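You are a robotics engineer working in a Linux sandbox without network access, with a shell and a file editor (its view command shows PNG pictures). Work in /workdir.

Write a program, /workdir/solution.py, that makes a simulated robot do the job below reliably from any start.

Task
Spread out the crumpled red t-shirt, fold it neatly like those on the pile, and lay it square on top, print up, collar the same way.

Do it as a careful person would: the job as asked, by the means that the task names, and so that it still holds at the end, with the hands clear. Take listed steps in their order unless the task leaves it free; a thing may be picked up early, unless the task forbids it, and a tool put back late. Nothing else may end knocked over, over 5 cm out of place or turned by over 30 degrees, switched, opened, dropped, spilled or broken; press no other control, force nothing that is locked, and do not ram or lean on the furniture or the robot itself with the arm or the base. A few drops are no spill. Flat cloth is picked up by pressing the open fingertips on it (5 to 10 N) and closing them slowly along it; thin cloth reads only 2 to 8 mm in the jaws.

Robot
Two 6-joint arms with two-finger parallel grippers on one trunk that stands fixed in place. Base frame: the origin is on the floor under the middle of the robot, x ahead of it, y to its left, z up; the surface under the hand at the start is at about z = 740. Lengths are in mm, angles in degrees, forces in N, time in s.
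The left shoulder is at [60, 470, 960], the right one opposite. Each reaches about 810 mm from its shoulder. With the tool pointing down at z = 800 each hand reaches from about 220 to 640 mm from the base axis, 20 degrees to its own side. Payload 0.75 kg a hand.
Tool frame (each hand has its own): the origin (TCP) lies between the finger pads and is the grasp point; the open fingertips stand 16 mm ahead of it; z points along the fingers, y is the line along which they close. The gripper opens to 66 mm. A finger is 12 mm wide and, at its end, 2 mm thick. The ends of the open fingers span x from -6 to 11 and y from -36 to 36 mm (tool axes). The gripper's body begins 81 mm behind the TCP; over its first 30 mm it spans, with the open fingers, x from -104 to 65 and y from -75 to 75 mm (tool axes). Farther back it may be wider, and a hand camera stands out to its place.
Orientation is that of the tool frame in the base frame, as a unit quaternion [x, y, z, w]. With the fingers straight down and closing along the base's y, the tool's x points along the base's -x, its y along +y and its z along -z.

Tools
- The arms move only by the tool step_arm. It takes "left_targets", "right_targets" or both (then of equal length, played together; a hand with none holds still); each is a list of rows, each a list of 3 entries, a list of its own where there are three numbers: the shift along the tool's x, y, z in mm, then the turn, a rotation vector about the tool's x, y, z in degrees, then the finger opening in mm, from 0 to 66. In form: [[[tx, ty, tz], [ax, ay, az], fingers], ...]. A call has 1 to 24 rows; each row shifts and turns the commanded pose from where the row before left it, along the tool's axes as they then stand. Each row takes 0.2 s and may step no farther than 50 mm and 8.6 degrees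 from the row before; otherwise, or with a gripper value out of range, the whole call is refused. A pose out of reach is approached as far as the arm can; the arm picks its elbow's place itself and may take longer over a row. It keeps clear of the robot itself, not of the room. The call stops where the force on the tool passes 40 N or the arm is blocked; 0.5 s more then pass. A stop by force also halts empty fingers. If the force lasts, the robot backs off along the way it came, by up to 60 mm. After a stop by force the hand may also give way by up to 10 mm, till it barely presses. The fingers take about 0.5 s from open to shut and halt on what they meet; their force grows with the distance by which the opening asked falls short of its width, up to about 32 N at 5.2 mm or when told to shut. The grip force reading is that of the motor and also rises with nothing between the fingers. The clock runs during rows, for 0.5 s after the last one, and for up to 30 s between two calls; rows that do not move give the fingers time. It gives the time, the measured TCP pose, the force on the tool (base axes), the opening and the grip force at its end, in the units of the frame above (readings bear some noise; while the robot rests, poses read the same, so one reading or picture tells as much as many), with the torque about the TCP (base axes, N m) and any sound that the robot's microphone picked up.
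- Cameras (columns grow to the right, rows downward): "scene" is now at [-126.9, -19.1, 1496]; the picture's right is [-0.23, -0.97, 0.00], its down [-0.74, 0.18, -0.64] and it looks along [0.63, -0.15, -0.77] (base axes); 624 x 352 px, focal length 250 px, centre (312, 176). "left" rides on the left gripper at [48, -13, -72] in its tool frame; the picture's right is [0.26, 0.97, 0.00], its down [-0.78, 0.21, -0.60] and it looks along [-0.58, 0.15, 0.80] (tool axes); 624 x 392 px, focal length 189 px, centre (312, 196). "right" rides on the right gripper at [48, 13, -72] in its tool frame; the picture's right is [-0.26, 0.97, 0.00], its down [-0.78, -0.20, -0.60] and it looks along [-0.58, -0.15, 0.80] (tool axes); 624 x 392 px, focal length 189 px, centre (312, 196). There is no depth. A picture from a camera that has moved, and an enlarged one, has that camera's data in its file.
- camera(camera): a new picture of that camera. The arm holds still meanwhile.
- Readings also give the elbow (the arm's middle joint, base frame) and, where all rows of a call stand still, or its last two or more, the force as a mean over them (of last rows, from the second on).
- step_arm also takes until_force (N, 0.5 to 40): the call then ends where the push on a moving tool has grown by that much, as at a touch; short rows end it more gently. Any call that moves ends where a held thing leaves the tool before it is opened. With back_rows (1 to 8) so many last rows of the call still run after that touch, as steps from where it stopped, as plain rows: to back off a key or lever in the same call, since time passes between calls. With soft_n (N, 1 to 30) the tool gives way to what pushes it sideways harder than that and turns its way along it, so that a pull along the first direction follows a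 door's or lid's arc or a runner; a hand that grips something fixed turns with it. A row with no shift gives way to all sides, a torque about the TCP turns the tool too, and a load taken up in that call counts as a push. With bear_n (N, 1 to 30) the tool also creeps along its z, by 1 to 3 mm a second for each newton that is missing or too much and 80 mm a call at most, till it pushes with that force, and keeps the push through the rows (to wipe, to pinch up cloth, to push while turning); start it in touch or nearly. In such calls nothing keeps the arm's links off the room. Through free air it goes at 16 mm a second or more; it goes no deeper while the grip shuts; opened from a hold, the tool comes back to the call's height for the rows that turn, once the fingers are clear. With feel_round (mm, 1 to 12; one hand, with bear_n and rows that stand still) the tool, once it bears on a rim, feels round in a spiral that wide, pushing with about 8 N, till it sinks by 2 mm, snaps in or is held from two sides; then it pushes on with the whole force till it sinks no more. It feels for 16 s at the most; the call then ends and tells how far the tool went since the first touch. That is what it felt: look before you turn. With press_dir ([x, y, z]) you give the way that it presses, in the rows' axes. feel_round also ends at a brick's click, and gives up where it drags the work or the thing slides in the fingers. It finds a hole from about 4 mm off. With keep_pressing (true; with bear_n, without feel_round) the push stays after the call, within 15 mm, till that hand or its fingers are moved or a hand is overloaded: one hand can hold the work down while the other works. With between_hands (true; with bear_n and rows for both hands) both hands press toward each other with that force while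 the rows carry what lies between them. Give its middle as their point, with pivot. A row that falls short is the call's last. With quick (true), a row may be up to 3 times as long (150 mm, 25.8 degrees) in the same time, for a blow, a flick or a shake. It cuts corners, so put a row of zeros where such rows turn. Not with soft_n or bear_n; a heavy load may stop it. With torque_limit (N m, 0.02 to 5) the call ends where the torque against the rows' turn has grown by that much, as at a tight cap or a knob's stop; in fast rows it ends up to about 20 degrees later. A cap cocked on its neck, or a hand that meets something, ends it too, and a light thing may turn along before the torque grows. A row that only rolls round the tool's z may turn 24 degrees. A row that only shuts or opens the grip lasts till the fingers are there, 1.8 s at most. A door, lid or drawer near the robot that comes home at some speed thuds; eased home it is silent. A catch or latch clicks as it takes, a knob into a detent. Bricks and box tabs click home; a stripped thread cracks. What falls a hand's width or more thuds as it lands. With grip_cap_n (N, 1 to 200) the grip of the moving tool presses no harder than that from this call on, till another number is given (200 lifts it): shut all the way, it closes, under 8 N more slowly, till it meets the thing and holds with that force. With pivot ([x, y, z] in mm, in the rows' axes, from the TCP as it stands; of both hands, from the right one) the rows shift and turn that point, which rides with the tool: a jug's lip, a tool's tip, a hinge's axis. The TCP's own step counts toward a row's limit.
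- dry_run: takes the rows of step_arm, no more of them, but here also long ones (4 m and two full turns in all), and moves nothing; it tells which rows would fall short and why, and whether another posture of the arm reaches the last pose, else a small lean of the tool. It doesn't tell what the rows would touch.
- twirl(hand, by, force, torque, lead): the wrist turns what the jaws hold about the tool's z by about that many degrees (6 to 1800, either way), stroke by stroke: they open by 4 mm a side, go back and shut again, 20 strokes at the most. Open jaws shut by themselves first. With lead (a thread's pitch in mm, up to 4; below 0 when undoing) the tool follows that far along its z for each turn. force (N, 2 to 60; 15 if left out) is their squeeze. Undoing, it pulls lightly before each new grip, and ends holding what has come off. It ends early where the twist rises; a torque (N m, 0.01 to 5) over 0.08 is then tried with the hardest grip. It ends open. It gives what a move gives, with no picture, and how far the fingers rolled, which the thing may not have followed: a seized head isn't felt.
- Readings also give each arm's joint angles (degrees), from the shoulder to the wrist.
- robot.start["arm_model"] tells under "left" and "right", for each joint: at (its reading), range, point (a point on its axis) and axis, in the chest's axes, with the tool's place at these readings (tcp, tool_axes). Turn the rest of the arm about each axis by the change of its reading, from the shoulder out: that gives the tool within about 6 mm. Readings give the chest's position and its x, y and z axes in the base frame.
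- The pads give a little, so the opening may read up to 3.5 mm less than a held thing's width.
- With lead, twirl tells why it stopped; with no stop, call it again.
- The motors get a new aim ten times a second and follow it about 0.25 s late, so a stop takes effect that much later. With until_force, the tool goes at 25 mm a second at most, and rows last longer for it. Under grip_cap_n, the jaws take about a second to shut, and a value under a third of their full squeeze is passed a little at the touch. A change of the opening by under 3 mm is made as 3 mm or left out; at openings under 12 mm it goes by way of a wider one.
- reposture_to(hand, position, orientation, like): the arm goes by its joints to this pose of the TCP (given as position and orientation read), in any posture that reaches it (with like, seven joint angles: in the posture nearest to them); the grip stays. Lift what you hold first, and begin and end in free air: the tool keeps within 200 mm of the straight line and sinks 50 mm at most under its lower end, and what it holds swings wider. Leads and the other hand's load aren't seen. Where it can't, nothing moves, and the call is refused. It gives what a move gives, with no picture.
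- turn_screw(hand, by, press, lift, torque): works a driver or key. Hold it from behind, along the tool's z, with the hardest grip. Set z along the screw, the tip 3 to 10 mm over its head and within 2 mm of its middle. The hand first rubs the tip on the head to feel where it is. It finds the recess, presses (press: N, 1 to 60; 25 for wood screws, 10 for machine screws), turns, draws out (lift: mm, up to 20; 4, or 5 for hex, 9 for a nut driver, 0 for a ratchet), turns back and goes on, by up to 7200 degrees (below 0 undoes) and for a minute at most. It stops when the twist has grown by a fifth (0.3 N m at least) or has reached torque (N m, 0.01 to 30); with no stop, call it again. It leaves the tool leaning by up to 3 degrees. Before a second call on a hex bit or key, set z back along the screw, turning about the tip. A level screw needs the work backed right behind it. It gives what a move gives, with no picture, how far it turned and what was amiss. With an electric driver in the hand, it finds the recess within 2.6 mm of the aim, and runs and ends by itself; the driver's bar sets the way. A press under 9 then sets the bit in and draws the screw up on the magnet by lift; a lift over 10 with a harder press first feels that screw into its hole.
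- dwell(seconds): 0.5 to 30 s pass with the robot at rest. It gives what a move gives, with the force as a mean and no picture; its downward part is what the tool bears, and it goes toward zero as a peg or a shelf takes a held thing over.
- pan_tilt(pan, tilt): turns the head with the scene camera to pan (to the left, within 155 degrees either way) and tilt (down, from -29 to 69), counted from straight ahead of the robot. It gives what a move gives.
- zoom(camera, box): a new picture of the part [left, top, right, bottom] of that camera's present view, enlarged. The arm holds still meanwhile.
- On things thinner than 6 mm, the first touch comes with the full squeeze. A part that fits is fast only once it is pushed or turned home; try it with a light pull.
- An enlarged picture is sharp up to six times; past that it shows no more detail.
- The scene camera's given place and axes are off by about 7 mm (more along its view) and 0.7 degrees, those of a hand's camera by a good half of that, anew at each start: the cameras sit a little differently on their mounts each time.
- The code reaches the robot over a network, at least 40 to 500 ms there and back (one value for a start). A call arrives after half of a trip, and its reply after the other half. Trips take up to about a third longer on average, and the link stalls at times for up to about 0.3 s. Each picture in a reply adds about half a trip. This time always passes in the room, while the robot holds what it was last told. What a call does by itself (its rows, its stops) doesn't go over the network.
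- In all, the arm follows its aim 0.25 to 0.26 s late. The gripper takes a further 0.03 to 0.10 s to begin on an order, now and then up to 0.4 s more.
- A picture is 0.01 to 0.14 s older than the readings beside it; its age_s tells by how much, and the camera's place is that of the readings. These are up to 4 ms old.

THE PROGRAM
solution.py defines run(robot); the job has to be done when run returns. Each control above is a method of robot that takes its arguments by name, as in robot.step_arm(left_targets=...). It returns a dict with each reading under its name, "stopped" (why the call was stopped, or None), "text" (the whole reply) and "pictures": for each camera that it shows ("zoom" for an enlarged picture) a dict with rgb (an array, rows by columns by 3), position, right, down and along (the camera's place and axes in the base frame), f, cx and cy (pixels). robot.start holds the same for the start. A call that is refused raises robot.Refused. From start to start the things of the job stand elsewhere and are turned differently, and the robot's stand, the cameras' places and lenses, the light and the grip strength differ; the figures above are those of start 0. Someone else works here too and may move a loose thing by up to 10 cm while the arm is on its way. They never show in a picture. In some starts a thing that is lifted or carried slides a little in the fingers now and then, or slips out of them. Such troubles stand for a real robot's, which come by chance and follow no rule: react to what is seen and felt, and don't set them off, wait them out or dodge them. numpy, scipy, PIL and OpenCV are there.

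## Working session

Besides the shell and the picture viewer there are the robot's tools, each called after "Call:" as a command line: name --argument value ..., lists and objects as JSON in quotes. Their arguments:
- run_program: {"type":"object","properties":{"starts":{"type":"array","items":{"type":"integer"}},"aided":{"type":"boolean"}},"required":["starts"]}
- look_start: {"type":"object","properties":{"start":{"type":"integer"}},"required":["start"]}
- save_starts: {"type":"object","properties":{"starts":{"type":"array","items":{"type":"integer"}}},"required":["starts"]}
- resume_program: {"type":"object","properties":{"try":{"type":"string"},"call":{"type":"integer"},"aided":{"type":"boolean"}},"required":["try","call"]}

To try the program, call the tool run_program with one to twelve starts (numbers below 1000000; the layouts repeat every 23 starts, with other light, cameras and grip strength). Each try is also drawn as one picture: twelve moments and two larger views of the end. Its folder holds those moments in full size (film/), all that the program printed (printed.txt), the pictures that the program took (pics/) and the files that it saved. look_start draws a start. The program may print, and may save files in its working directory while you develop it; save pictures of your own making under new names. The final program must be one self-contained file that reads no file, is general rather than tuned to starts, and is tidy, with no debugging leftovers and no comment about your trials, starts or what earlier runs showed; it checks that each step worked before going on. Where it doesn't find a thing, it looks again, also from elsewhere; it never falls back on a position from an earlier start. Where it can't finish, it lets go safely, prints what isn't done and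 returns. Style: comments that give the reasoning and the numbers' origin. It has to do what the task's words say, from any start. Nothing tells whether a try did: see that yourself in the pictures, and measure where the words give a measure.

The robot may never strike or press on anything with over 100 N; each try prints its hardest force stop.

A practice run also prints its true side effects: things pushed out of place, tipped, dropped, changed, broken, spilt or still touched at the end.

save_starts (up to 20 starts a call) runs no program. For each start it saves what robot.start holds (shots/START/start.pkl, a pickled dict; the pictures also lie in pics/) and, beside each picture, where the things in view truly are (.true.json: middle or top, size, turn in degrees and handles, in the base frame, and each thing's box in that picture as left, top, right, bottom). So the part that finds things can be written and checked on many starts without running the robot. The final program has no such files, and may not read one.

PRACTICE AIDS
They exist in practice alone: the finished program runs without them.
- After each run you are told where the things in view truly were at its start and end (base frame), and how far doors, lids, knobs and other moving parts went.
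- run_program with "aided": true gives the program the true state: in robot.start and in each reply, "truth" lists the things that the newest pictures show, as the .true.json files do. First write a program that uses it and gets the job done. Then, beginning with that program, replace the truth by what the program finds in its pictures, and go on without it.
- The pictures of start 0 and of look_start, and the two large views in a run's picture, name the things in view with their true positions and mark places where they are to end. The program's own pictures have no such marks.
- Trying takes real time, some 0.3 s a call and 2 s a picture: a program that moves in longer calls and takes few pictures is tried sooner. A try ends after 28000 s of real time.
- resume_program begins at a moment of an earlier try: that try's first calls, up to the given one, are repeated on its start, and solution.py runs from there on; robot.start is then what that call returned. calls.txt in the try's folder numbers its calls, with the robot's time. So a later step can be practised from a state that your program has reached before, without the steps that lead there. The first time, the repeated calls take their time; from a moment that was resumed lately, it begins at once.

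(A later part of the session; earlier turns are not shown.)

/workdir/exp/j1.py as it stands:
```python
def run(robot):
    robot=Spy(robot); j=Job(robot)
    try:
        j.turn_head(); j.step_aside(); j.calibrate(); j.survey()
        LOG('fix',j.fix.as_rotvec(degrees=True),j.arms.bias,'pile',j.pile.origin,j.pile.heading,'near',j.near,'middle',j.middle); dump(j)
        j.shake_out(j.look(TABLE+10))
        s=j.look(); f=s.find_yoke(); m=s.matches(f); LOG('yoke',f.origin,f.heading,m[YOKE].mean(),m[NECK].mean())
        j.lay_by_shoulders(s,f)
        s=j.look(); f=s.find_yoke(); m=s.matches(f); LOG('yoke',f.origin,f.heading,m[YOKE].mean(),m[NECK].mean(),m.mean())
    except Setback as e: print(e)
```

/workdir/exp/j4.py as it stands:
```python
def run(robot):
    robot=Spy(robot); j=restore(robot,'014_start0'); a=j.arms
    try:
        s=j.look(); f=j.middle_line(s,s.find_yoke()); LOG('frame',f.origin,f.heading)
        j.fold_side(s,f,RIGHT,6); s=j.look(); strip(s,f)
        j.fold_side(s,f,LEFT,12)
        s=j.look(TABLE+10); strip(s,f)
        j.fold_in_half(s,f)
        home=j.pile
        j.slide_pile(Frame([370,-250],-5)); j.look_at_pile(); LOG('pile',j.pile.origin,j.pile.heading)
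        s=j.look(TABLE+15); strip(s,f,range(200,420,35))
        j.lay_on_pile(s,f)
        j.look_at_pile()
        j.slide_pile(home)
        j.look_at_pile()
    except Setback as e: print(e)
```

```bash
cd /workdir && ls && wc -l src/*.py && cat src/c_job.py
```

```text
__pycache__
build.sh
exp
pics
runs
shots
solution.py
src
start0
tools
view
  182 src/a_motion.py
  242 src/b_vision.py
  313 src/c_job.py
   45 src/dev_log.py
  782 total


# ---------------------------------------------------------------- the job

GRIP_U, GRIP_V = 148, 372            # where the shoulders are pinched: at the seams, 18 mm inside their edge
PACKET = vec(181, 221)
FOLD = 88                            # the side folds' distance from the middle line


class Job:
    def __init__(self, robot):
        self.robot, self.arms = robot, Arms(robot)
        self.fix = Rot.identity()
        self.view = self.pile = None
        self.near = self.middle = 0      # where the table begins in x, and the y along which the work is done

    # ------------------------------------------------------------ looking

    def turn_head(self, pan=0, tilt=45):
        self.robot.pan_tilt(pan=pan, tilt=tilt)
        self.view = Picture(self.robot.camera(camera='scene')['pictures']['scene'])

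    def zoom(self, low, high):
        """An enlarged picture of the box between two corners."""
        pixels = self.view.project(np.array(np.meshgrid(*zip(low, high))).reshape(3, -1).T)
        size = vec(self.view.rgb.shape[1::-1])
        box = vec(np.clip(pixels.min(0), 0, size - 20), np.clip(pixels.max(0), 20, size))
        return Picture(self.robot.zoom(camera='scene', box=box.astype(int).tolist())['pictures']['zoom'], self.fix)

    def look(self, height=TABLE + 4):
        return Sight(self.zoom([220, -270, TABLE], [740, 380, TABLE + 20]), height)

    def look_at_pile(self):
        picture = self.zoom([190, -560, TABLE], [640, -120, PILE_TOP])
        self.pile = find_pile(picture) or self.pile
        if self.pile is None:
            raise Setback('the pile is not in sight')

    def calibrate(self):
        """Make the scene camera and the hands agree, by showing it the shut fingertips from the side."""
        arms = self.arms
        box = [250, -230, TABLE], [640, 230, TABLE + 100]
        empty = self.zoom(*box)
        shown = []
        for x in (310, 560):
            arms.move(*({hand: Goal(vec(x, y * SIDE[hand], z), attitude(-80 * SIDE[hand], 42), 0) for hand in HANDS}
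                        for y, z in ((80, 870), (80, 835))))
            picture = self.zoom(*box)
            for hand in HANDS:
                pixel = find_fingertip(picture, empty, arms.tip(hand), arms.rot(hand))
                if pixel is not None:
                    shown.append((hand, arms.tip(hand) - picture.place, picture.ray(pixel)))
        if len(shown) >= 3:
            # What the hands have in common is the camera's error; what is left over is each hand's own.
            self.fix = Rot.align_vectors([sum(unit(read) for _, read, _ in shown)], [sum(ray for _, _, ray in shown)])[0]
            for hand in HANDS:
                rays = [(read, self.fix.apply(ray)) for whose, read, ray in shown if whose == hand]
                arms.correct(hand, np.mean([ray * read[2] / ray[2] - read for read, ray in rays], 0))
        self.step_aside()

    def survey(self):
        """Find the pile and the table's near edge, and choose where to work."""
        self.look_at_pile()
        sight = self.look()
        self.near = find_near_edge(sight)
        # The spread shirt's sleeve must clear the pile; else the middle is best for both arms' reach.
        self.middle = max(self.pile.origin[1] + PILE_SIZE[0] / 2 + 12 + CUFF_HIGH[0], 10)

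    # ------------------------------------------------------------ handling cloth

    def step_aside(self, *hands):
        arms = self.arms
        hands = hands or HANDS
        # Up and apart first: hands that lean toward each other would meet if they were set upright there.
        arms.move({hand: Goal(arms.asked[hand].tip + [0, 0, np.clip(830 - arms.asked[hand].tip[2], 0, 90)]) for hand in hands},
                  {hand: Goal(np.maximum(arms.asked[hand].tip + [0, 60 * SIDE[hand], 0], [-1e3, -1e3, 870])) for hand in hands},
                  {hand: arms.aside(hand) for hand in hands})

    def pinch(self, picks, gap=36, height=TABLE, sight=None):
        """Pinch the cloth; picks gives each hand's (point, wished yaw[, least lean])."""
        arms = self.arms
        places, rots = {}, {}
        for hand, (point, *wish) in picks.items():
            places[hand] = vec(point, height)
            pose = on_table(hand, places[hand], *wish)
            if pose is None:
                raise Setback('the %s hand does not reach the place to pinch' % hand)
            rots[hand] = attitude(*pose)
        arms.move({hand: Goal(places[hand] + [0, 0, 95], rots[hand], gap) for hand in picks},
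                  {hand: Goal(places[hand] + [0, 0, 45]) for hand in picks})
        if sight is not None and area(opened(self.look().mask & (sight.depth < -12), 3)) > 600:
            raise Setback('the shirt has been moved')
        lag = {hand: arms.lag(hand) for hand in picks}
        arms.move({hand: Goal(places[hand] - [0, 0, 2] - lag[hand]) for hand in picks}, step=25)
        # The arm gives about 1.5 N a mm, so an aim 6 mm under the touch makes the 5 to 10 N of a pinch.
        arms.move({hand: Goal(arms.asked[hand].tip + [0, 0, (arms.lag(hand) - lag[hand])[2] - 6]) for hand in picks},
                  {hand: Goal(gap=0) for hand in picks}, {hand: Goal() for hand in picks})
        self.check_hold(*picks)

    def check_hold(self, *hands):
        for hand in hands:
            if not self.arms.holds(hand):
                raise Setback('the %s hand has no cloth in it' % hand)

    def carry(self, *ways, step=45):
        self.arms.move(*ways, step=step)
        self.check_hold(*{hand for way in ways for hand in way})

    def let_go(self, *hands, gap=30):
        self.arms.move({hand: Goal(gap=gap) for hand in hands})
        self.step_aside(*hands)

    # ------------------------------------------------------------ spreading out

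    def take_corner(self, sight):
        """Pinch the heap's sharpest corner: folds are round, so this is likely a corner of the shirt itself."""
        edge = outline(sight.mask)
        cloth = sight.mask.astype(np.float32)
        blunt = np.mean([at_points(cv2.filter2D(cloth, -1, disc(r) / disc(r).sum()), edge) for r in (6, 10, 16, 25)], 0)
        hand = LEFT if edge[:, 1].mean() > -130 else RIGHT
        for index in np.argsort(blunt + np.linalg.norm(edge - SHOULDER[hand][:2], axis=1) / 8000):
            around = PLAN[sight.mask & (np.linalg.norm(PLAN - edge[index], axis=2) < 30)]
            point = edge[index] + 14 * unit(around.mean(0) - edge[index])
            if point[0] > self.near + 10 and on_table(hand, vec(point, TABLE)):
                self.pinch({hand: (point,)}, sight=sight)
                return hand
        raise Setback('the shirt is out of reach')

    def trail(self, hand):
        """Let the shirt hang from this hand, then draw it aside so that its lowest end comes to lie on the table."""
        side, x = SIDE[hand], 365
        y = -45 if hand == LEFT else 90
        # The shirt's diagonal is 520 long: at 560 over the table all of it hangs free.
        self.carry({hand: in_air(hand, self.arms.asked[hand].tip + [0, 0, 150])}, {hand: in_air(hand, [x, y, TABLE + 560])})
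        self.carry({hand: in_air(hand, [x, y + 50 * side, TABLE + 530])}, {hand: in_air(hand, [x, y + 220 * side, TABLE + 370])})
        edge = outline(self.look().mask)
        end = edge[np.argmin(edge[:, 1] * side)]
        edge = edge[np.linalg.norm(edge - end, axis=1) < 160]
        # Of that end the far side is taken, which the camera sees without the hanging part in the way.
        outward = direction(-50 * side)
        return edge[np.argmax(edge @ outward)] - 14 * outward

    @staticmethod
    def pair(x, y, z, span, square=False):
        """Both hands abreast, span apart; if square, closing along x and leaning straight ahead."""
        def goal(hand, ahead):
            tip = [ahead, y + SIDE[hand] * span / 2, z]
            return in_air(hand, tip, -90 * SIDE[hand], toward=0) if square else in_air(hand, tip)

        reached = min(goal(hand, x).tip[0] for hand in HANDS)
        return {hand: goal(hand, reached) for hand in HANDS}

    def hanging(self, x):
        """Masks of the shirt and its print in the upright plane at x, and the y and z of their pixels."""
        z, y = np.meshgrid(np.arange(1220, 700, -CELL), np.arange(-300, 420, CELL), indexing='ij')
        rgb = self.zoom([x, -250, TABLE], [x, 380, 1200]).sample(np.dstack([np.full_like(y, x), y, z]))
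        return *shirt_in(rgb), y, z

    def stretch(self, y):
        """Raise both hands and part them till the cloth between them is nearly straight; gives their distance."""
        span = np.linalg.norm(self.arms.tip(LEFT) - self.arms.tip(RIGHT))
        self.carry(self.pair(480, y, 1090, span - 20), self.pair(600, y, 1140, span))
        for _ in range(3):
            mask, _, ys, zs = self.hanging(600)
            between = (abs(ys[0] - y) < span / 8) & mask.any(0)
            if not between.any():
                raise Setback('the shirt is not seen hanging')
            sag = np.mean([self.arms.tip(hand)[2] for hand in HANDS]) - np.median(zs[mask.argmax(0), 0][between])
            slack = 8 * max(sag, 0) ** 2 / (3 * span)     # a parabola's length beyond its chord
            LOG('span', span, 'sag', sag, 'slack', slack)
            if slack < 12 or span >= 490:
                break
            span = min(span + 0.75 * slack, 490)
            self.carry(self.pair(600, y, 1140, span))
        return span

    def shake_out(self, sight):
        """From a heap to a shirt laid out by its diagonal, which leaves neck and shoulders flat."""
        hand = self.take_corner(sight)
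        self.pinch({OTHER[hand]: (self.trail(hand),)})
        y = self.middle + 25
        span = self.stretch(y)
        x = self.near + 60
        self.carry(self.pair(x + 270, y, 1080, span), self.pair(x + 40, y, 825, span), self.pair(x, y, 765, span))
        self.let_go(*HANDS)

    def lay_by_shoulders(self, sight, frame):
        """Hang the shirt from its shoulders and lay it toward the robot, so that the hem trails flat."""
        points = sorted(frame.place([-GRIP_U, GRIP_U], GRIP_V), key=lambda point: -point[1])
        self.pinch({hand: (point, frame.heading + 90) for hand, point in zip(HANDS, points)}, 40, sight=sight)
        end = self.near + 420 - GRIP_V
        far = end + GRIP_V + 45

        def at(x, height):
            return self.pair(x, self.middle, TABLE + height, 2 * GRIP_U + 8, square=True)

        self.carry({hand: in_air(hand, vec(point, 860), self.arms.yaw(hand)) for hand, point in zip(HANDS, points)},
                   at(520, 340), at(far, GRIP_V + 40))
        self.hanging(far)
        self.carry(at(far, GRIP_V + 8), at(far - 60, GRIP_V - 40), at(end + 90, 75), at(end + 30, 25), at(end, 10))
        self.let_go(*HANDS)

    # ------------------------------------------------------------ folding

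    def middle_line(self, sight, frame):
        """The spread shirt's own frame: from the middle of its hem to the middle of its neck."""
        frame = sight.settle(frame, np.ones(len(EDGE), bool), slop=10)
        neck = sight.settle(frame, YOKE & (abs(EDGE[:, 0]) < 170), slop=4).place(0, 418)
        low = np.mean([sight.edge(frame.place(0, v), sign * frame.axes[0]) for v in (40, 70, 100) for sign in (-1, 1)], 0)
        return Frame(sight.edge(low, unit(low - neck)), bearing(neck - low))

    def turn_over(self, arcs, lean=0):
        """Carry each hand's pinch over to a point; arcs gives its (end, apex over the table, turn of the jaws)."""
        arms = self.arms
        begun = {hand: (arms.tip(hand), arms.yaw(hand)) for hand in arcs}

        def at(hand, part, rise):
            (begin, yaw), (end, apex, turn) = begun[hand], arcs[hand]
            tip = begin + part * (end - begin)
            tip[2] += rise * (TABLE + apex - tip[2])
            yaw += part * turn
            return in_air(hand, tip, yaw, lean=lean, toward=yaw if lean else None)

        self.carry(*({hand: at(hand, *each) for hand in arcs}
                     for each in ((0.22, 0.6), (0.5, 1), (0.8, 0.92), (0.97, 0.5), (1, 0))), step=35)

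    def wipe_off(self, wipes):
        """Let go on the move: the cloth's end stands upright in the jaws, and the trailing finger lays it flat."""
        tips = {hand: self.arms.asked[hand].tip for hand in wipes}
        self.arms.move(*({hand: Goal(tips[hand] + vec(part * wipes[hand], up), gap=24) for hand in wipes}
                         for part, up in ((0.05, 0), (0.2, 0), (0.55, 0), (1, 0), (1.1, 40))))
        self.step_aside(*wipes)

    def fold_side(self, sight, frame, hand, drop):
        """Fold one side in: its own hand takes it at the hem, the other reaches across for the sleeve."""
        arms, other = self.arms, OTHER[hand]
        sign = np.sign(frame.axes[0, 1]) * SIDE[hand]
        outward = sign * frame.axes[0]
        hem = sight.edge(frame.place(0, 35), outward) - 17 * outward
        normal = vec(0.55 * sign, 0.835)       # of the sleeve's upper edge
        across = normal @ frame.axes
        for u in range(230, 140, -5):
            sleeve = sight.edge(frame.place(sign * u, np.interp(u, (148, 255), (390, 320))) - 45 * across, across) - 18 * across
            if on_table(other, vec(sleeve, TABLE)):
                break
        self.pinch({hand: (hem, frame.heading), other: (sleeve, bearing(across) + 90)}, 40, sight=sight)
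        u, v = frame.local(sleeve)
        LOG('sleeve at', u, v)
        mirrored = normal * [-1, 1] @ frame.axes
        self.turn_over({hand: (vec(frame.place(sign * 25, 35), TABLE + 16), 75, 0),
                        other: (vec(frame.place(sign * (2 * FOLD + 10) - u, v), TABLE + drop + 16), 85,
                                wrap(bearing(mirrored) + 90 - arms.yaw(other) - 114 * SIDE[other], 180) + 114 * SIDE[other])})
        sight = self.look(TABLE + 8)
        fold = np.median([(sight.edge(frame.place(0, each), outward) - frame.origin) @ outward for each in range(300, 380, 10)])
        LOG('fold at', fold); strip(sight,frame)
        self.carry({other: Goal(arms.asked[other].tip - [0, 0, 16]), hand: Goal(arms.asked[hand].tip - [0, 0, 8])})
        self.wipe_off({hand: -25 * outward, other: 30 * mirrored})

    def fold_in_half(self, sight, frame):
        paths = {}
        edge = frame.local(outline(sight.mask))
        crease = np.percentile(edge[:, 1], 97) - PACKET[1]
        for hand in HANDS:
            sign = np.sign(frame.axes[0, 1]) * SIDE[hand]
            u, v = edge[np.argmax(edge @ [sign, -1])] + [-17 * sign, 17]
            while not on_table(hand, vec(frame.place(u, v), TABLE)) and v < 80:
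                v += 2
            paths[hand] = (frame.place(u, v), frame.place(sign * min(abs(u), FOLD - 10), 2 * crease - v + 5))
        self.pinch({hand: (paths[hand][0],) for hand in HANDS}, 44, sight=sight)
        self.turn_over({hand: (vec(paths[hand][1], TABLE + 20), 110, wrap(frame.heading + 180 - 115 * SIDE[hand] - self.arms.yaw(hand)))
                        for hand in HANDS}, lean=32)
        self.wipe_off({hand: 32 * frame.axes[1] for hand in HANDS})

    def slide_pile(self, goal):
        """Push the pile sideways to a frame with both open fingers, low on its bottom shirt."""
        arms, pile = self.arms, self.pile
        sign = np.sign(pile.local(goal.origin)[0])

        def at(frame, clear, z):
            return Goal(vec(frame.place(-sign * (95 + clear), 0), z), attitude(frame.heading + 90 * sign, 35), 66)

        arms.move({RIGHT: at(pile, 28, 900)}, {RIGHT: at(pile, 28, TABLE + 32)})
        z = TABLE + 9 - arms.lag(RIGHT)[2]
        arms.move({RIGHT: at(pile, 28, z)}, {RIGHT: at(pile, 0, z + 6)}, {RIGHT: at(goal, 0, z + 8)},
                  {RIGHT: at(goal, 0, z + 8)}, {RIGHT: at(goal, 25, z + 16)}, step=16)
        arms.move({RIGHT: at(goal, 35, 900)}, {RIGHT: arms.aside(RIGHT)})

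    def lay_on_pile(self, sight, frame):
        edge = frame.local(outline(sight.mask))
        crease = np.percentile(edge[:, 1], 10)
        across, points = {}, {}
        for hand in HANDS:
            sign = np.sign(frame.axes[0, 1]) * SIDE[hand]
            side = np.median([frame.local(sight.edge(frame.place(0, crease + v), sign * frame.axes[0]))[0] for v in range(20, 70, 10)])
            across[hand] = side - 20 * sign
            points[hand] = sight.edge(frame.place(across[hand], crease + 80), -frame.axes[1]) + 20 * frame.axes[1]
        leans = {LEFT: 40, RIGHT: 14}
        self.pinch({hand: (points[hand], frame.heading + 90, leans[hand]) for hand in HANDS}, 44, sight=sight)
        span = abs(across[LEFT] - across[RIGHT])

        def at(place, v, z):
            """Both hands abreast over a frame that heads away from the robot."""
            return {hand: in_air(hand, vec(place.place(SIDE[hand] * span / 2, v), z), place.heading - 90 * SIDE[hand],
                                 lean=leans[hand], toward=place.heading - 75 * SIDE[hand]) for hand in HANDS}

        here, pile = Frame((points[LEFT] + points[RIGHT]) / 2, frame.heading + 180), self.pile
        self.carry(at(here, -20, TABLE + 60), at(here, -70, TABLE + 170), at(here, -110, TABLE + 290))
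        SNAP(self)
        self.carry(at(pile, 115, PILE_TOP + 235), at(pile, 115, PILE_TOP + 195))
        SNAP(self)
        self.carry(at(pile, 55, PILE_TOP + 155), at(pile, -50, PILE_TOP + 62), at(pile, -105, PILE_TOP + 12), step=30)
        SNAP(self)
        self.wipe_off({hand: -15 * pile.axes[1] for hand in HANDS})
```

```bash
cd /workdir && cat src/a_motion.py
```

```text
from collections import namedtuple

import cv2
import numpy as np
from scipy import ndimage, optimize
from scipy.spatial.transform import Rotation as Rot

LEFT, RIGHT = 'left', 'right'
HANDS = (LEFT, RIGHT)
SIDE = {LEFT: 1, RIGHT: -1}          # sign of y on each hand's own side
OTHER = {LEFT: RIGHT, RIGHT: LEFT}
SHOULDER = {hand: np.array([60., 470 * SIDE[hand], 960]) for hand in HANDS}
TABLE = 740.
TIP = np.array([3., 0, 15])          # middle of the fingertips, in the tool frame
DOWN = Rot.from_quat([0, 1, 0, 0])   # fingers down, closing along the base's y


class Setback(Exception):
    """A step did not work out; the job goes on from what is then seen."""


def vec(*parts):
    return np.hstack(parts).astype(float)


def unit(v):
    return v / np.linalg.norm(v)


def direction(degrees):
    return np.array([np.cos(np.radians(degrees)), np.sin(np.radians(degrees))])


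def bearing(v):
    return np.degrees(np.arctan2(v[1], v[0]))


def wrap(degrees, period=360):
    return (degrees + period / 2) % period - period / 2


# ---------------------------------------------------------------- the arms

def radial(hand, point):
    """Heading from the hand's shoulder to a point."""
    return bearing(np.asarray(point)[:2] - SHOULDER[hand][:2])


def attitude(yaw, lean=0, toward=None):
    """Fingers down and closing across the heading yaw, then leant so that they point toward a heading."""
    axis = vec(direction((yaw if toward is None else toward) - 90), 0)
    return Rot.from_rotvec(axis * np.radians(lean)) * Rot.from_euler('z', yaw, degrees=True) * DOWN


def spare_reach(hand, tip, rot):
    """Reach left over at a pose, in mm.

    From the arm model: upper arm 306, forearm 300, wrist to TCP 200. The shoulder stops with the
    elbow 302 out and 46 up, so below that only the forearm reaches on.
    """
    wrist = tip - rot.apply(TIP + [0, 0, 200]) - SHOULDER[hand]
    out = np.hypot(wrist[0], wrist[1])
    if wrist[2] > 90:
        return 603 - np.hypot(out, wrist[2])
    return 300 - np.hypot(max(out - 302, 0), wrist[2] - 46)


Goal = namedtuple('Goal', 'tip rot gap', defaults=(None, None, None))   # None: as before


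def in_air(hand, tip, yaw=None, gap=None, lean=0, toward=None):
    """A goal that leans outward just as far as the reach asks; leaning in the arm's plane spares the wrist."""
    tip = vec(tip)
    out = radial(hand, tip)
    # The gripper's body (65 mm to the side, 97 mm behind the tips) must stay 15 mm over the table.
    steepest = np.interp(tip[2] - TABLE, [0, 30, 70, 300], [46, 55, 66, 82])
    leans = np.arange(min(lean, steepest), steepest + 1, 2)
    rots = [attitude(out if yaw is None else yaw, each, out if toward is None else toward) for each in leans]
    spare = np.array([spare_reach(hand, tip, rot) for rot in rots])
    best = np.argmax(np.minimum(spare, 20))
    if spare[best] < 8:      # beyond reach: stop short in x, which keeps the hands' distance in y
        return in_air(hand, tip - [4, 0, 0], yaw, gap, lean, toward) if tip[0] > 250 else Goal(tip, rots[best], gap)
    return Goal(tip, rots[best], gap)


def within_reach(hand, goal):
    """The goal, leant outward by as little as keeps the wrist in reach."""
    rots = [attitude(0, more, radial(hand, goal.tip)) * DOWN.inv() * goal.rot for more in range(0, 40, 2)]
    return goal._replace(rot=max(rots, key=lambda rot: min(spare_reach(hand, goal.tip, rot), 7)))


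def on_table(hand, tip, yaw=None, lean=0):
    """(yaw, lean) that puts both fingertips on a point, as near the wished yaw as reach allows; else None."""
    out = radial(hand, tip)
    yaw = out if yaw is None else out + wrap(yaw - out, 180)
    for turned in np.linspace(yaw, out, 10):
        for leant in range(lean, 45, 2):
            if spare_reach(hand, tip, attitude(turned, leant)) > 10:
                return turned, leant
    return None


class Arms:
    """Moves the fingertips along straight lines between goals given in the base frame."""

    def __init__(self, robot):
        self.robot = robot
        self.reading = robot.start
        self.bias = {hand: np.zeros(3) for hand in HANDS}
        self.asked = {}
        for hand in HANDS:
            gripping = self.reading[hand + '_grip_force'] > 3
            self.asked[hand] = Goal(self.tip(hand), self.rot(hand), 0 if gripping else min(self.gap(hand), 66))

    def rot(self, hand):
        return Rot.from_quat(self.reading[hand + '_orientation'])

    def tip(self, hand):
        return vec(self.reading[hand + '_position']) + self.rot(hand).apply(TIP) + self.bias[hand]

    def yaw(self, hand):
        """The heading across which the fingers were last told to close."""
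        return bearing(self.asked[hand].rot.apply([0, 1, 0])) - 90

    def correct(self, hand, by):
        """Note that the fingertips truly stand this much off from where they are read."""
        self.bias[hand] += by
        self.asked[hand] = self.asked[hand]._replace(tip=self.asked[hand].tip + by)

    def gap(self, hand):
        return self.reading[hand + '_finger_gap']

    def lag(self, hand):
        """How far the soft joints leave the fingertips from where they were sent."""
        return self.tip(hand) - self.asked[hand].tip

    def holds(self, hand):
        """Empty jaws read 0; the shirt's two layers read 1 mm, and 2 when doubled."""
        return self.asked[hand].gap == 0 and self.gap(hand) > 0.45

    def move(self, *ways, step=45):
        """Pass through the ways, each a dict of hand: Goal, in rows of at most step mm and 7.5 degrees."""
        hands = [hand for hand in HANDS if any(hand in way for way in ways)]
        track = [{hand: self.asked[hand] for hand in hands}]
        for way in ways:
            begin = track[-1]
            end = {hand: Goal(*(old if new is None else new for new, old in zip(way.get(hand, Goal()), begin[hand])))
                   for hand in hands}
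            end = {hand: within_reach(hand, end[hand]) for hand in hands}
            shift = {hand: end[hand].tip - begin[hand].tip for hand in hands}
            turn = {hand: (begin[hand].rot.inv() * end[hand].rot).as_rotvec() for hand in hands}
            count = int(np.ceil(max(max(np.linalg.norm(shift[hand]) / step,
                                        np.degrees(np.linalg.norm(turn[hand])) / 7.5, 1) for hand in hands)))
            for part in np.arange(1, count + 1) / count:
                track.append({hand: Goal(begin[hand].tip + part * shift[hand],
                                         begin[hand].rot * Rot.from_rotvec(part * turn[hand]), end[hand].gap)
                              for hand in hands})
        for first in range(0, len(track) - 1, 24):
            self.play(track[first:first + 25])

    def play(self, track):
        """One call of step_arm from the first pose of the track to its last."""
        rows = {}
        for hand in track[0]:
            poses = [(goal.tip - goal.rot.apply(TIP), goal.rot, goal.gap) for goal in (each[hand] for each in track)]
            rows[hand + '_targets'] = [
                [rot0.inv().apply(place - place0).tolist(), (rot0.inv() * rot).as_rotvec(degrees=True).tolist(), float(gap)]
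                for (place0, rot0, _), (place, rot, gap) in zip(poses, poses[1:])]
        self.reading = self.robot.step_arm(**rows)
        self.asked.update(track[-1])
        strayed = any(np.linalg.norm(self.lag(hand)) > 50 for hand in track[0])
        if self.reading['stopped'] or 'out of reach' in self.reading['text'] or strayed:
            # The call ended early for both hands, so later rows start from where they stand.
            for hand in track[0]:
                nearest = min(track[1:], key=lambda each: np.linalg.norm(each[hand].tip - self.tip(hand)))
                self.asked[hand] = Goal(self.tip(hand), self.rot(hand), nearest[hand].gap)
            raise Setback('a move ended early: %s' % (self.reading['stopped'] or 'out of reach'))

    @staticmethod
    def aside(hand):
        """Beside the work and out of the scene camera's way."""
        return Goal(vec(300, 470 * SIDE[hand], 980), attitude(0), 40)
```

```bash
cd /workdir && cat src/b_vision.py
```

```text
# ---------------------------------------------------------------- pictures

CELL = 2.                            # mm to a pixel of a plan view
CORNER = np.array([190., -560])      # base x, y of a plan view's first pixel
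PLAN = CORNER + CELL * np.moveaxis(np.indices((300, 540)), 0, -1)   # base x, y of every pixel


class Picture:
    """A picture with its camera; fix turns the camera's axes by what calibration has found."""

    def __init__(self, data, fix=Rot.identity()):
        self.rgb = np.ascontiguousarray(data['rgb'])
        self.place = vec(data['position'])
        self.axes = fix.apply([data['right'], data['down'], data['along']])
        self.focal, self.centre = data['f'], vec(data['cx'], data['cy'])

    def project(self, points):
        seen = (np.asarray(points, float) - self.place) @ self.axes.T
        return self.centre + self.focal * seen[..., :2] / seen[..., 2:]

    def ray(self, pixel):
        return unit(vec((pixel - self.centre) / self.focal, 1) @ self.axes)

    def sample(self, points):
        """The colours seen at a grid of points; black outside the picture."""
        pixels = (self.project(points) - 0.5).astype(np.float32)
        return cv2.remap(self.rgb, pixels[..., 0], pixels[..., 1], cv2.INTER_LINEAR)

    def plan(self, height):
        """The picture as seen from straight above, true for what lies at this height."""
        return self.sample(np.dstack([PLAN, np.full(PLAN.shape[:2], height)]))


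def channels(rgb):
    return np.moveaxis(cv2.GaussianBlur(rgb.astype(np.float32), (0, 0), 0.7), -1, 0)


def is_red(rgb):
    """In any light the shirt's green lies a tenth of the way from its blue to its red, the wood's half way."""
    red, green, blue = channels(rgb)
    return (red > 30) & (green < 0.76 * red) & (green - blue < 0.29 * (red - blue))


def is_green(rgb):
    red, green, blue = channels(rgb)
    return (green > 25) & (green > 1.05 * red) & (green > 1.12 * blue)


def disc(radius):
    return cv2.getStructuringElement(cv2.MORPH_ELLIPSE, (2 * radius + 1,) * 2)


def opened(mask, radius):
    return cv2.morphologyEx(mask.astype(np.uint8), cv2.MORPH_OPEN, disc(radius)) > 0


def closed(mask, radius):
    return cv2.morphologyEx(mask.astype(np.uint8), cv2.MORPH_CLOSE, disc(radius)) > 0


def largest(mask):
    labels, count = ndimage.label(mask)
    return labels == 1 + np.argmax(np.bincount(labels.ravel())[1:]) if count else mask


def area(mask):
    return mask.sum() * CELL ** 2


def at_points(plan, points):
    """A plan view's values at base x, y."""
    index = (np.asarray(points, float) - CORNER) / CELL
    return ndimage.map_coordinates(plan, np.moveaxis(np.atleast_2d(index), -1, 0), float, order=1, mode='nearest')


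def outline(mask):
    """The outer boundary of a plan mask, in base x, y."""
    contours, _ = cv2.findContours(mask.astype(np.uint8), cv2.RETR_EXTERNAL, cv2.CHAIN_APPROX_NONE)
    return CORNER + CELL * max(contours, key=len)[:, 0, ::-1]


def shirt_in(rgb):
    """Masks of the shirt and of its green print; green that is not mostly ringed by red is something else."""
    red = largest(opened(is_red(rgb), 1))
    printed = np.zeros_like(red)
    labels, count = ndimage.label(closed(is_green(rgb), 3) & ~red)
    for label in np.flatnonzero(np.bincount(labels.ravel())[1:] > 12) + 1:
        patch = labels == label
        rim = (cv2.dilate(patch.astype(np.uint8), disc(4)) > 0) & ~patch
        if red[rim].mean() > 0.3:
            printed |= patch
    return ndimage.binary_fill_holes(closed(red | printed, 2)), printed


class Frame:
    """A place and heading on the table: v runs along the heading, u to the left of it."""

    def __init__(self, origin, heading):
        self.origin, self.heading = vec(origin), wrap(heading)
        self.axes = np.array([direction(heading + 90), direction(heading)])

    def place(self, u, v):
        return self.origin + np.stack(np.broadcast_arrays(u, v), -1) @ self.axes

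    def local(self, points):
        return (points - self.origin) @ self.axes.T


# ---------------------------------------------------------------- the shirt

# Half of the flat shirt's outline, measured in plan views: u from the middle line, v from the hem.
HEM, ARMPIT, CUFF_LOW, CUFF_HIGH, SEAM = (153, 0), (156, 248), (195, 235), (255, 320), (148, 390)
HALF = np.array([(0, 0), HEM, ARMPIT, CUFF_LOW, CUFF_HIGH, SEAM, (62, 424), (53, 432), (28, 421), (0, 418)], float)
PATTERN = np.vstack([HALF, HALF[-2:0:-1] * [-1, 1]])


def trace(polygon, spacing=5):
    """Evenly spaced points round a polygon that runs anticlockwise, and their outward normals."""
    points, normals = [], []
    for begin, end in zip(polygon, np.roll(polygon, -1, 0)):
        count = max(int(np.linalg.norm(end - begin) / spacing), 1)
        points += [begin + (end - begin) * (k + 0.5) / count for k in range(count)]
        normals += [unit(end - begin)[::-1] * [1, -1]] * count
    return np.array(points), np.array(normals)


EDGE, NORMAL = trace(PATTERN)
YOKE = (EDGE[:, 1] > 255) | (abs(EDGE[:, 0]) > 200)    # sleeves, shoulders and neck
NECK = YOKE & (abs(EDGE[:, 0]) < 100)


class Sight:
    """The shirt as one picture shows it on the table."""

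    def __init__(self, picture, height=TABLE + 4):
        self.picture = picture
        self.mask, self.printed = shirt_in(picture.plan(height))
        inside = self.mask.astype(np.uint8)
        self.depth = CELL * (cv2.distanceTransform(inside, cv2.DIST_L2, 5)
                             - cv2.distanceTransform(1 - inside, cv2.DIST_L2, 5) + 0.5 - inside)

    def matches(self, frame):
        """For each point of the pattern's edge, whether there is cloth just inside it and none just outside."""
        inner, outer = (at_points(self.depth, frame.place(*(EDGE + by * NORMAL).T)) for by in (-6, 6))
        return (inner > 0) & (outer < 0)

    def edge(self, start, way):
        """The last point with cloth on a ray of up to 300 mm; its start if there is none."""
        points = start + np.arange(300)[:, None] * way
        return points[np.flatnonzero(vec(1, at_points(self.depth, points[1:])) > 0).max()]

    def settle(self, frame, part, slop=2):
        """Shift and turn the pattern till this part of its edge lies on the outline; stray points count little."""
        middle = EDGE[part].mean(0)

        def moved(pose):
            return Frame(Frame(pose[:2], pose[2]).place(*-middle), pose[2])

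        fit = optimize.least_squares(lambda pose: at_points(self.depth, moved(pose).place(*EDGE[part].T)),
                                     vec(frame.place(*middle), frame.heading), loss='cauchy', f_scale=slop,
                                     x_scale=[1, 1, 0.3], max_nfev=25)
        return moved(fit.x)

    def find_yoke(self):
        """The pattern's pose that explains most of the outline by sleeves, shoulders and neck."""
        coarse = cv2.resize(self.mask.astype(np.float32), None, fx=0.5, fy=0.5, interpolation=cv2.INTER_AREA)
        middle, reach = vec(0, 350), 70
        weights = np.where(NECK, 2., 1.)[YOKE]
        guesses = []
        for heading in range(0, 360, 6):
            kernel = np.zeros((2 * reach + 1,) * 2, np.float32)
            for by, sign in ((-7, 1), (7, -1)):
                cells = Frame([0, 0], heading).place(*(EDGE + by * NORMAL - middle)[YOKE].T) / (2 * CELL)
                np.add.at(kernel, tuple(np.round(cells).astype(int).T + reach), sign * weights)
            score = cv2.filter2D(coarse, -1, kernel, borderType=cv2.BORDER_CONSTANT)
            best = np.array(np.unravel_index(score.argmax(), score.shape))
            guesses.append((score.max(), heading, CORNER + CELL * (2 * best + 0.5)))
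        frames = [self.settle(Frame(Frame(place, heading).place(*-middle), heading), YOKE)
                  for _, heading, place in sorted(guesses, key=lambda guess: -guess[0])[:6]]
        return max(frames, key=lambda frame: self.matches(frame)[YOKE] @ weights)


# ---------------------------------------------------------------- the pile

PILE_TOP = TABLE + 62                # three folded shirts of about 21 mm
PILE_SIZE = vec(175, 215)            # of its top face as seen, across and along


def find_pile(picture):
    """The frame at the middle of the pile's top shirt, heading for its collar; None if it is not in full view."""
    plan = picture.plan(PILE_TOP - 8)     # the outline seen is that of the rounded edge, a little under the top
    green = is_green(plan)
    top = largest(opened(ndimage.binary_fill_holes(closed(largest(opened(green, 2)), 1)), 6))
    if not 0.75 < area(top) / PILE_SIZE.prod() < 1.25:
        return None
    edge = outline(top)

    def sides(heading):
        """Per side of the rectangle, the offsets of the outline's points along its middle part."""
        local = Frame(edge.mean(0), heading).local(edge)
        return [local[(abs(local[:, 1 - axis]) < 0.4 * PILE_SIZE[1 - axis]) & (sign * local[:, axis] > 0), axis]
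                for axis in (0, 1) for sign in (-1, 1)]

    size, angle = cv2.minAreaRect(edge.astype(np.float32))[1:]
    rough = angle + (90 if size[1] > size[0] else 0)
    heading = min(rough + np.arange(-8, 8.1, 0.5), key=lambda each: sum(side.std() for side in sides(each)[:2]))
    right, left, near, far = sides(heading)
    # The collar's notch dents one short side, so those two are taken at their outermost.
    pile = Frame(Frame(edge.mean(0), heading).place((np.median(left) + np.median(right)) / 2,
                                                    (np.percentile(near, 20) + np.percentile(far, 80)) / 2), heading)
    # The print's pale dots and bow lie toward the fold, away from the collar.
    red = channels(plan)[0]
    pale = top & (red > 1.6 * np.median(red[top])) & (ndimage.distance_transform_edt(top) > 6)
    if pale.any() and pile.local(PLAN[pale])[:, 1].mean() > 0:
        return Frame(pile.origin, heading + 180)
    return pile


def find_fingertip(picture, empty, tip, rot):
    """The pixel of a shut gripper's tip, given the same view without it; None if it is not near where it is read."""
    expected = picture.project(tip)
    along = unit(expected - picture.project(tip - rot.apply([0, 0, 30])))
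    now, before = channels(picture.rgb), channels(empty.rgb)
    # The black fingers leave under half of the light that the table or the shirt gave; their shadow leaves more.
    nearby = np.hypot(*(np.indices(now.shape[1:]) - expected[::-1, None, None])) < 40
    finger = largest(nearby & (now[0] < 0.5 * before[0]))
    pixels = np.argwhere(finger)[:, ::-1] + 0.5
    if len(pixels) < 60:
        return None
    ahead = pixels @ along
    found = pixels[ahead > ahead.max() - 1.5].mean(0)
    return found if np.linalg.norm(found - expected) < 32 else None


def find_near_edge(sight):
    """The least x at which the table is seen: it ends there, or the robot's grey plate hides the rest."""
    red, _, blue = channels(sight.picture.plan(TABLE))
    free = (abs(PLAN[0, :, 1] - 60) < 230) & (sight.depth[:70].max(0) < -20)
    warmth = np.median((red - blue)[:70, free], axis=1)
    return PLAN[np.flatnonzero(vec(0, warmth) < 0.55 * np.median(warmth[50:])).max(), 0, 0]
```

```bash
cd /workdir && cat build.sh && cat src/dev_log.py && ls src && cat src/j4.py src/j1.py 2>/dev/null; ls runs
```

```text
#!/bin/bash
cd /workdir; cat src/[a-c]_*.py src/dev_log.py exp/$1.py > solution.py; python -m py_compile solution.py


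# ---- dev logging
import time as _time, pickle as _pickle, os as _os
_T=[_time.time()]
def LOG(*a):
    with open('log.txt','a') as f: print(*a,file=f)
class Spy:
    def __init__(s,robot): s.r=robot; s.start=robot.start; s.Refused=robot.Refused; s.n=0; s.truth(robot.start)
    def truth(s,r):
        for t in r.get('truth') or []:
            if 'own_corners' in t: s.shirt=t; LOG('     truth',np.array(t['own_corners']).astype(int).tolist(),'neck',np.array(t['neck']).astype(int).tolist(),'open',t['lies_open'],'top',t['top_z'],'corners',np.array(t['corners']).astype(int).tolist())
            if t['name']=='folded green t-shirt' and t['centre'][2]>785: s.pile=t
    def __getattr__(s,name):
        def call(**kw):
            import sys
            r=getattr(s.r,name)(**kw); s.n+=1
            fr=sys._getframe(1); who=[]
            while fr and len(who)<2:
                if fr.f_code.co_name not in('play','move','run','<module>'): who.append(fr.f_code.co_name)
                fr=fr.f_back
            line=f"{s.n} t={r.get('clock','')} real={_time.time()-_T[0]:.0f} {name} {'<'.join(who)}"; _T[0]=_time.time()
            if name=='step_arm':
                for h in HANDS:
                    if h+'_targets' in kw:
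                        tip=np.array(r[h+'_position'])+Rot.from_quat(r[h+'_orientation']).apply(TIP)
                        line+=f" | {h[0]} {tip.round().astype(int).tolist()} F{np.round(r[h+'_contact_force']).astype(int).tolist()} gap {r[h+'_finger_gap']}/{r[h+'_grip_force']:.0f}"
                extra=[l for l in r['text'].split('\n') if not l.startswith(('left_','right_','chest','head','clock','left joints','right joints'))]
                if extra or r['stopped']: line+=f"\n    !! {r['stopped']} {extra}"
            LOG(line); s.truth(r); return r
        return call
def dump(j): _pickle.dump(dict(fix=j.fix.as_rotvec(),bias=j.arms.bias,pile=(j.pile.origin,j.pile.heading),near=j.near,middle=j.middle,view=j.view.__dict__),open('state.pkl','wb'))
def restore(robot,run):
    import glob
    d=_pickle.load(open(glob.glob('/workdir/runs/'+run+'*/state.pkl')[0],'rb')); j=Job(robot)
    j.fix=Rot.from_rotvec(d['fix']); j.pile=Frame(*d['pile']); j.near=d['near']; j.middle=d['middle']; j.view=Picture.__new__(Picture); j.view.__dict__=d['view']
    for h in HANDS: j.arms.correct(h,d['bias'][h])
    dump(j); return j
def variant():
    import fcntl
    with open('/workdir/exp/queue','r+') as f:
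        fcntl.flock(f,fcntl.LOCK_EX); L=f.read().strip().split('\n'); f.seek(0); f.truncate(); f.write('\n'.join(L[1:]+L[:1])+'\n')
    LOG('variant',L[0]); print(L[0]); return eval('dict('+L[0]+')')
def SNAP(j,low=(200,-520,740),high=(620,200,1050)): j.zoom(low,high)
def strip(s,f,vs=range(20,420,55)): LOG('   widths',[(v,)+tuple(round(f.local(s.edge(f.place(0,v),sg*f.axes[0]))[0]) for sg in(-1,1)) for v in vs])
a_motion.py
b_vision.py
c_job.py
dev_log.py
002_start1
004_start0
005_start0
006_start0
006_start1
006_start2
007_start0
008_start0
009_start0
010_start0
010_start1
010_start2
010_start3
010_start4
010_start7
011_start7
012_start0
012_start21
012_start4
012_start9
013_start0
013_start21
013_start4
013_start9
014_start0
014_start4
015_start0
016_start0
017_start0
018_start0
019_start0
020_start0
021_start0
022_start0
023_start0
024_start0
```

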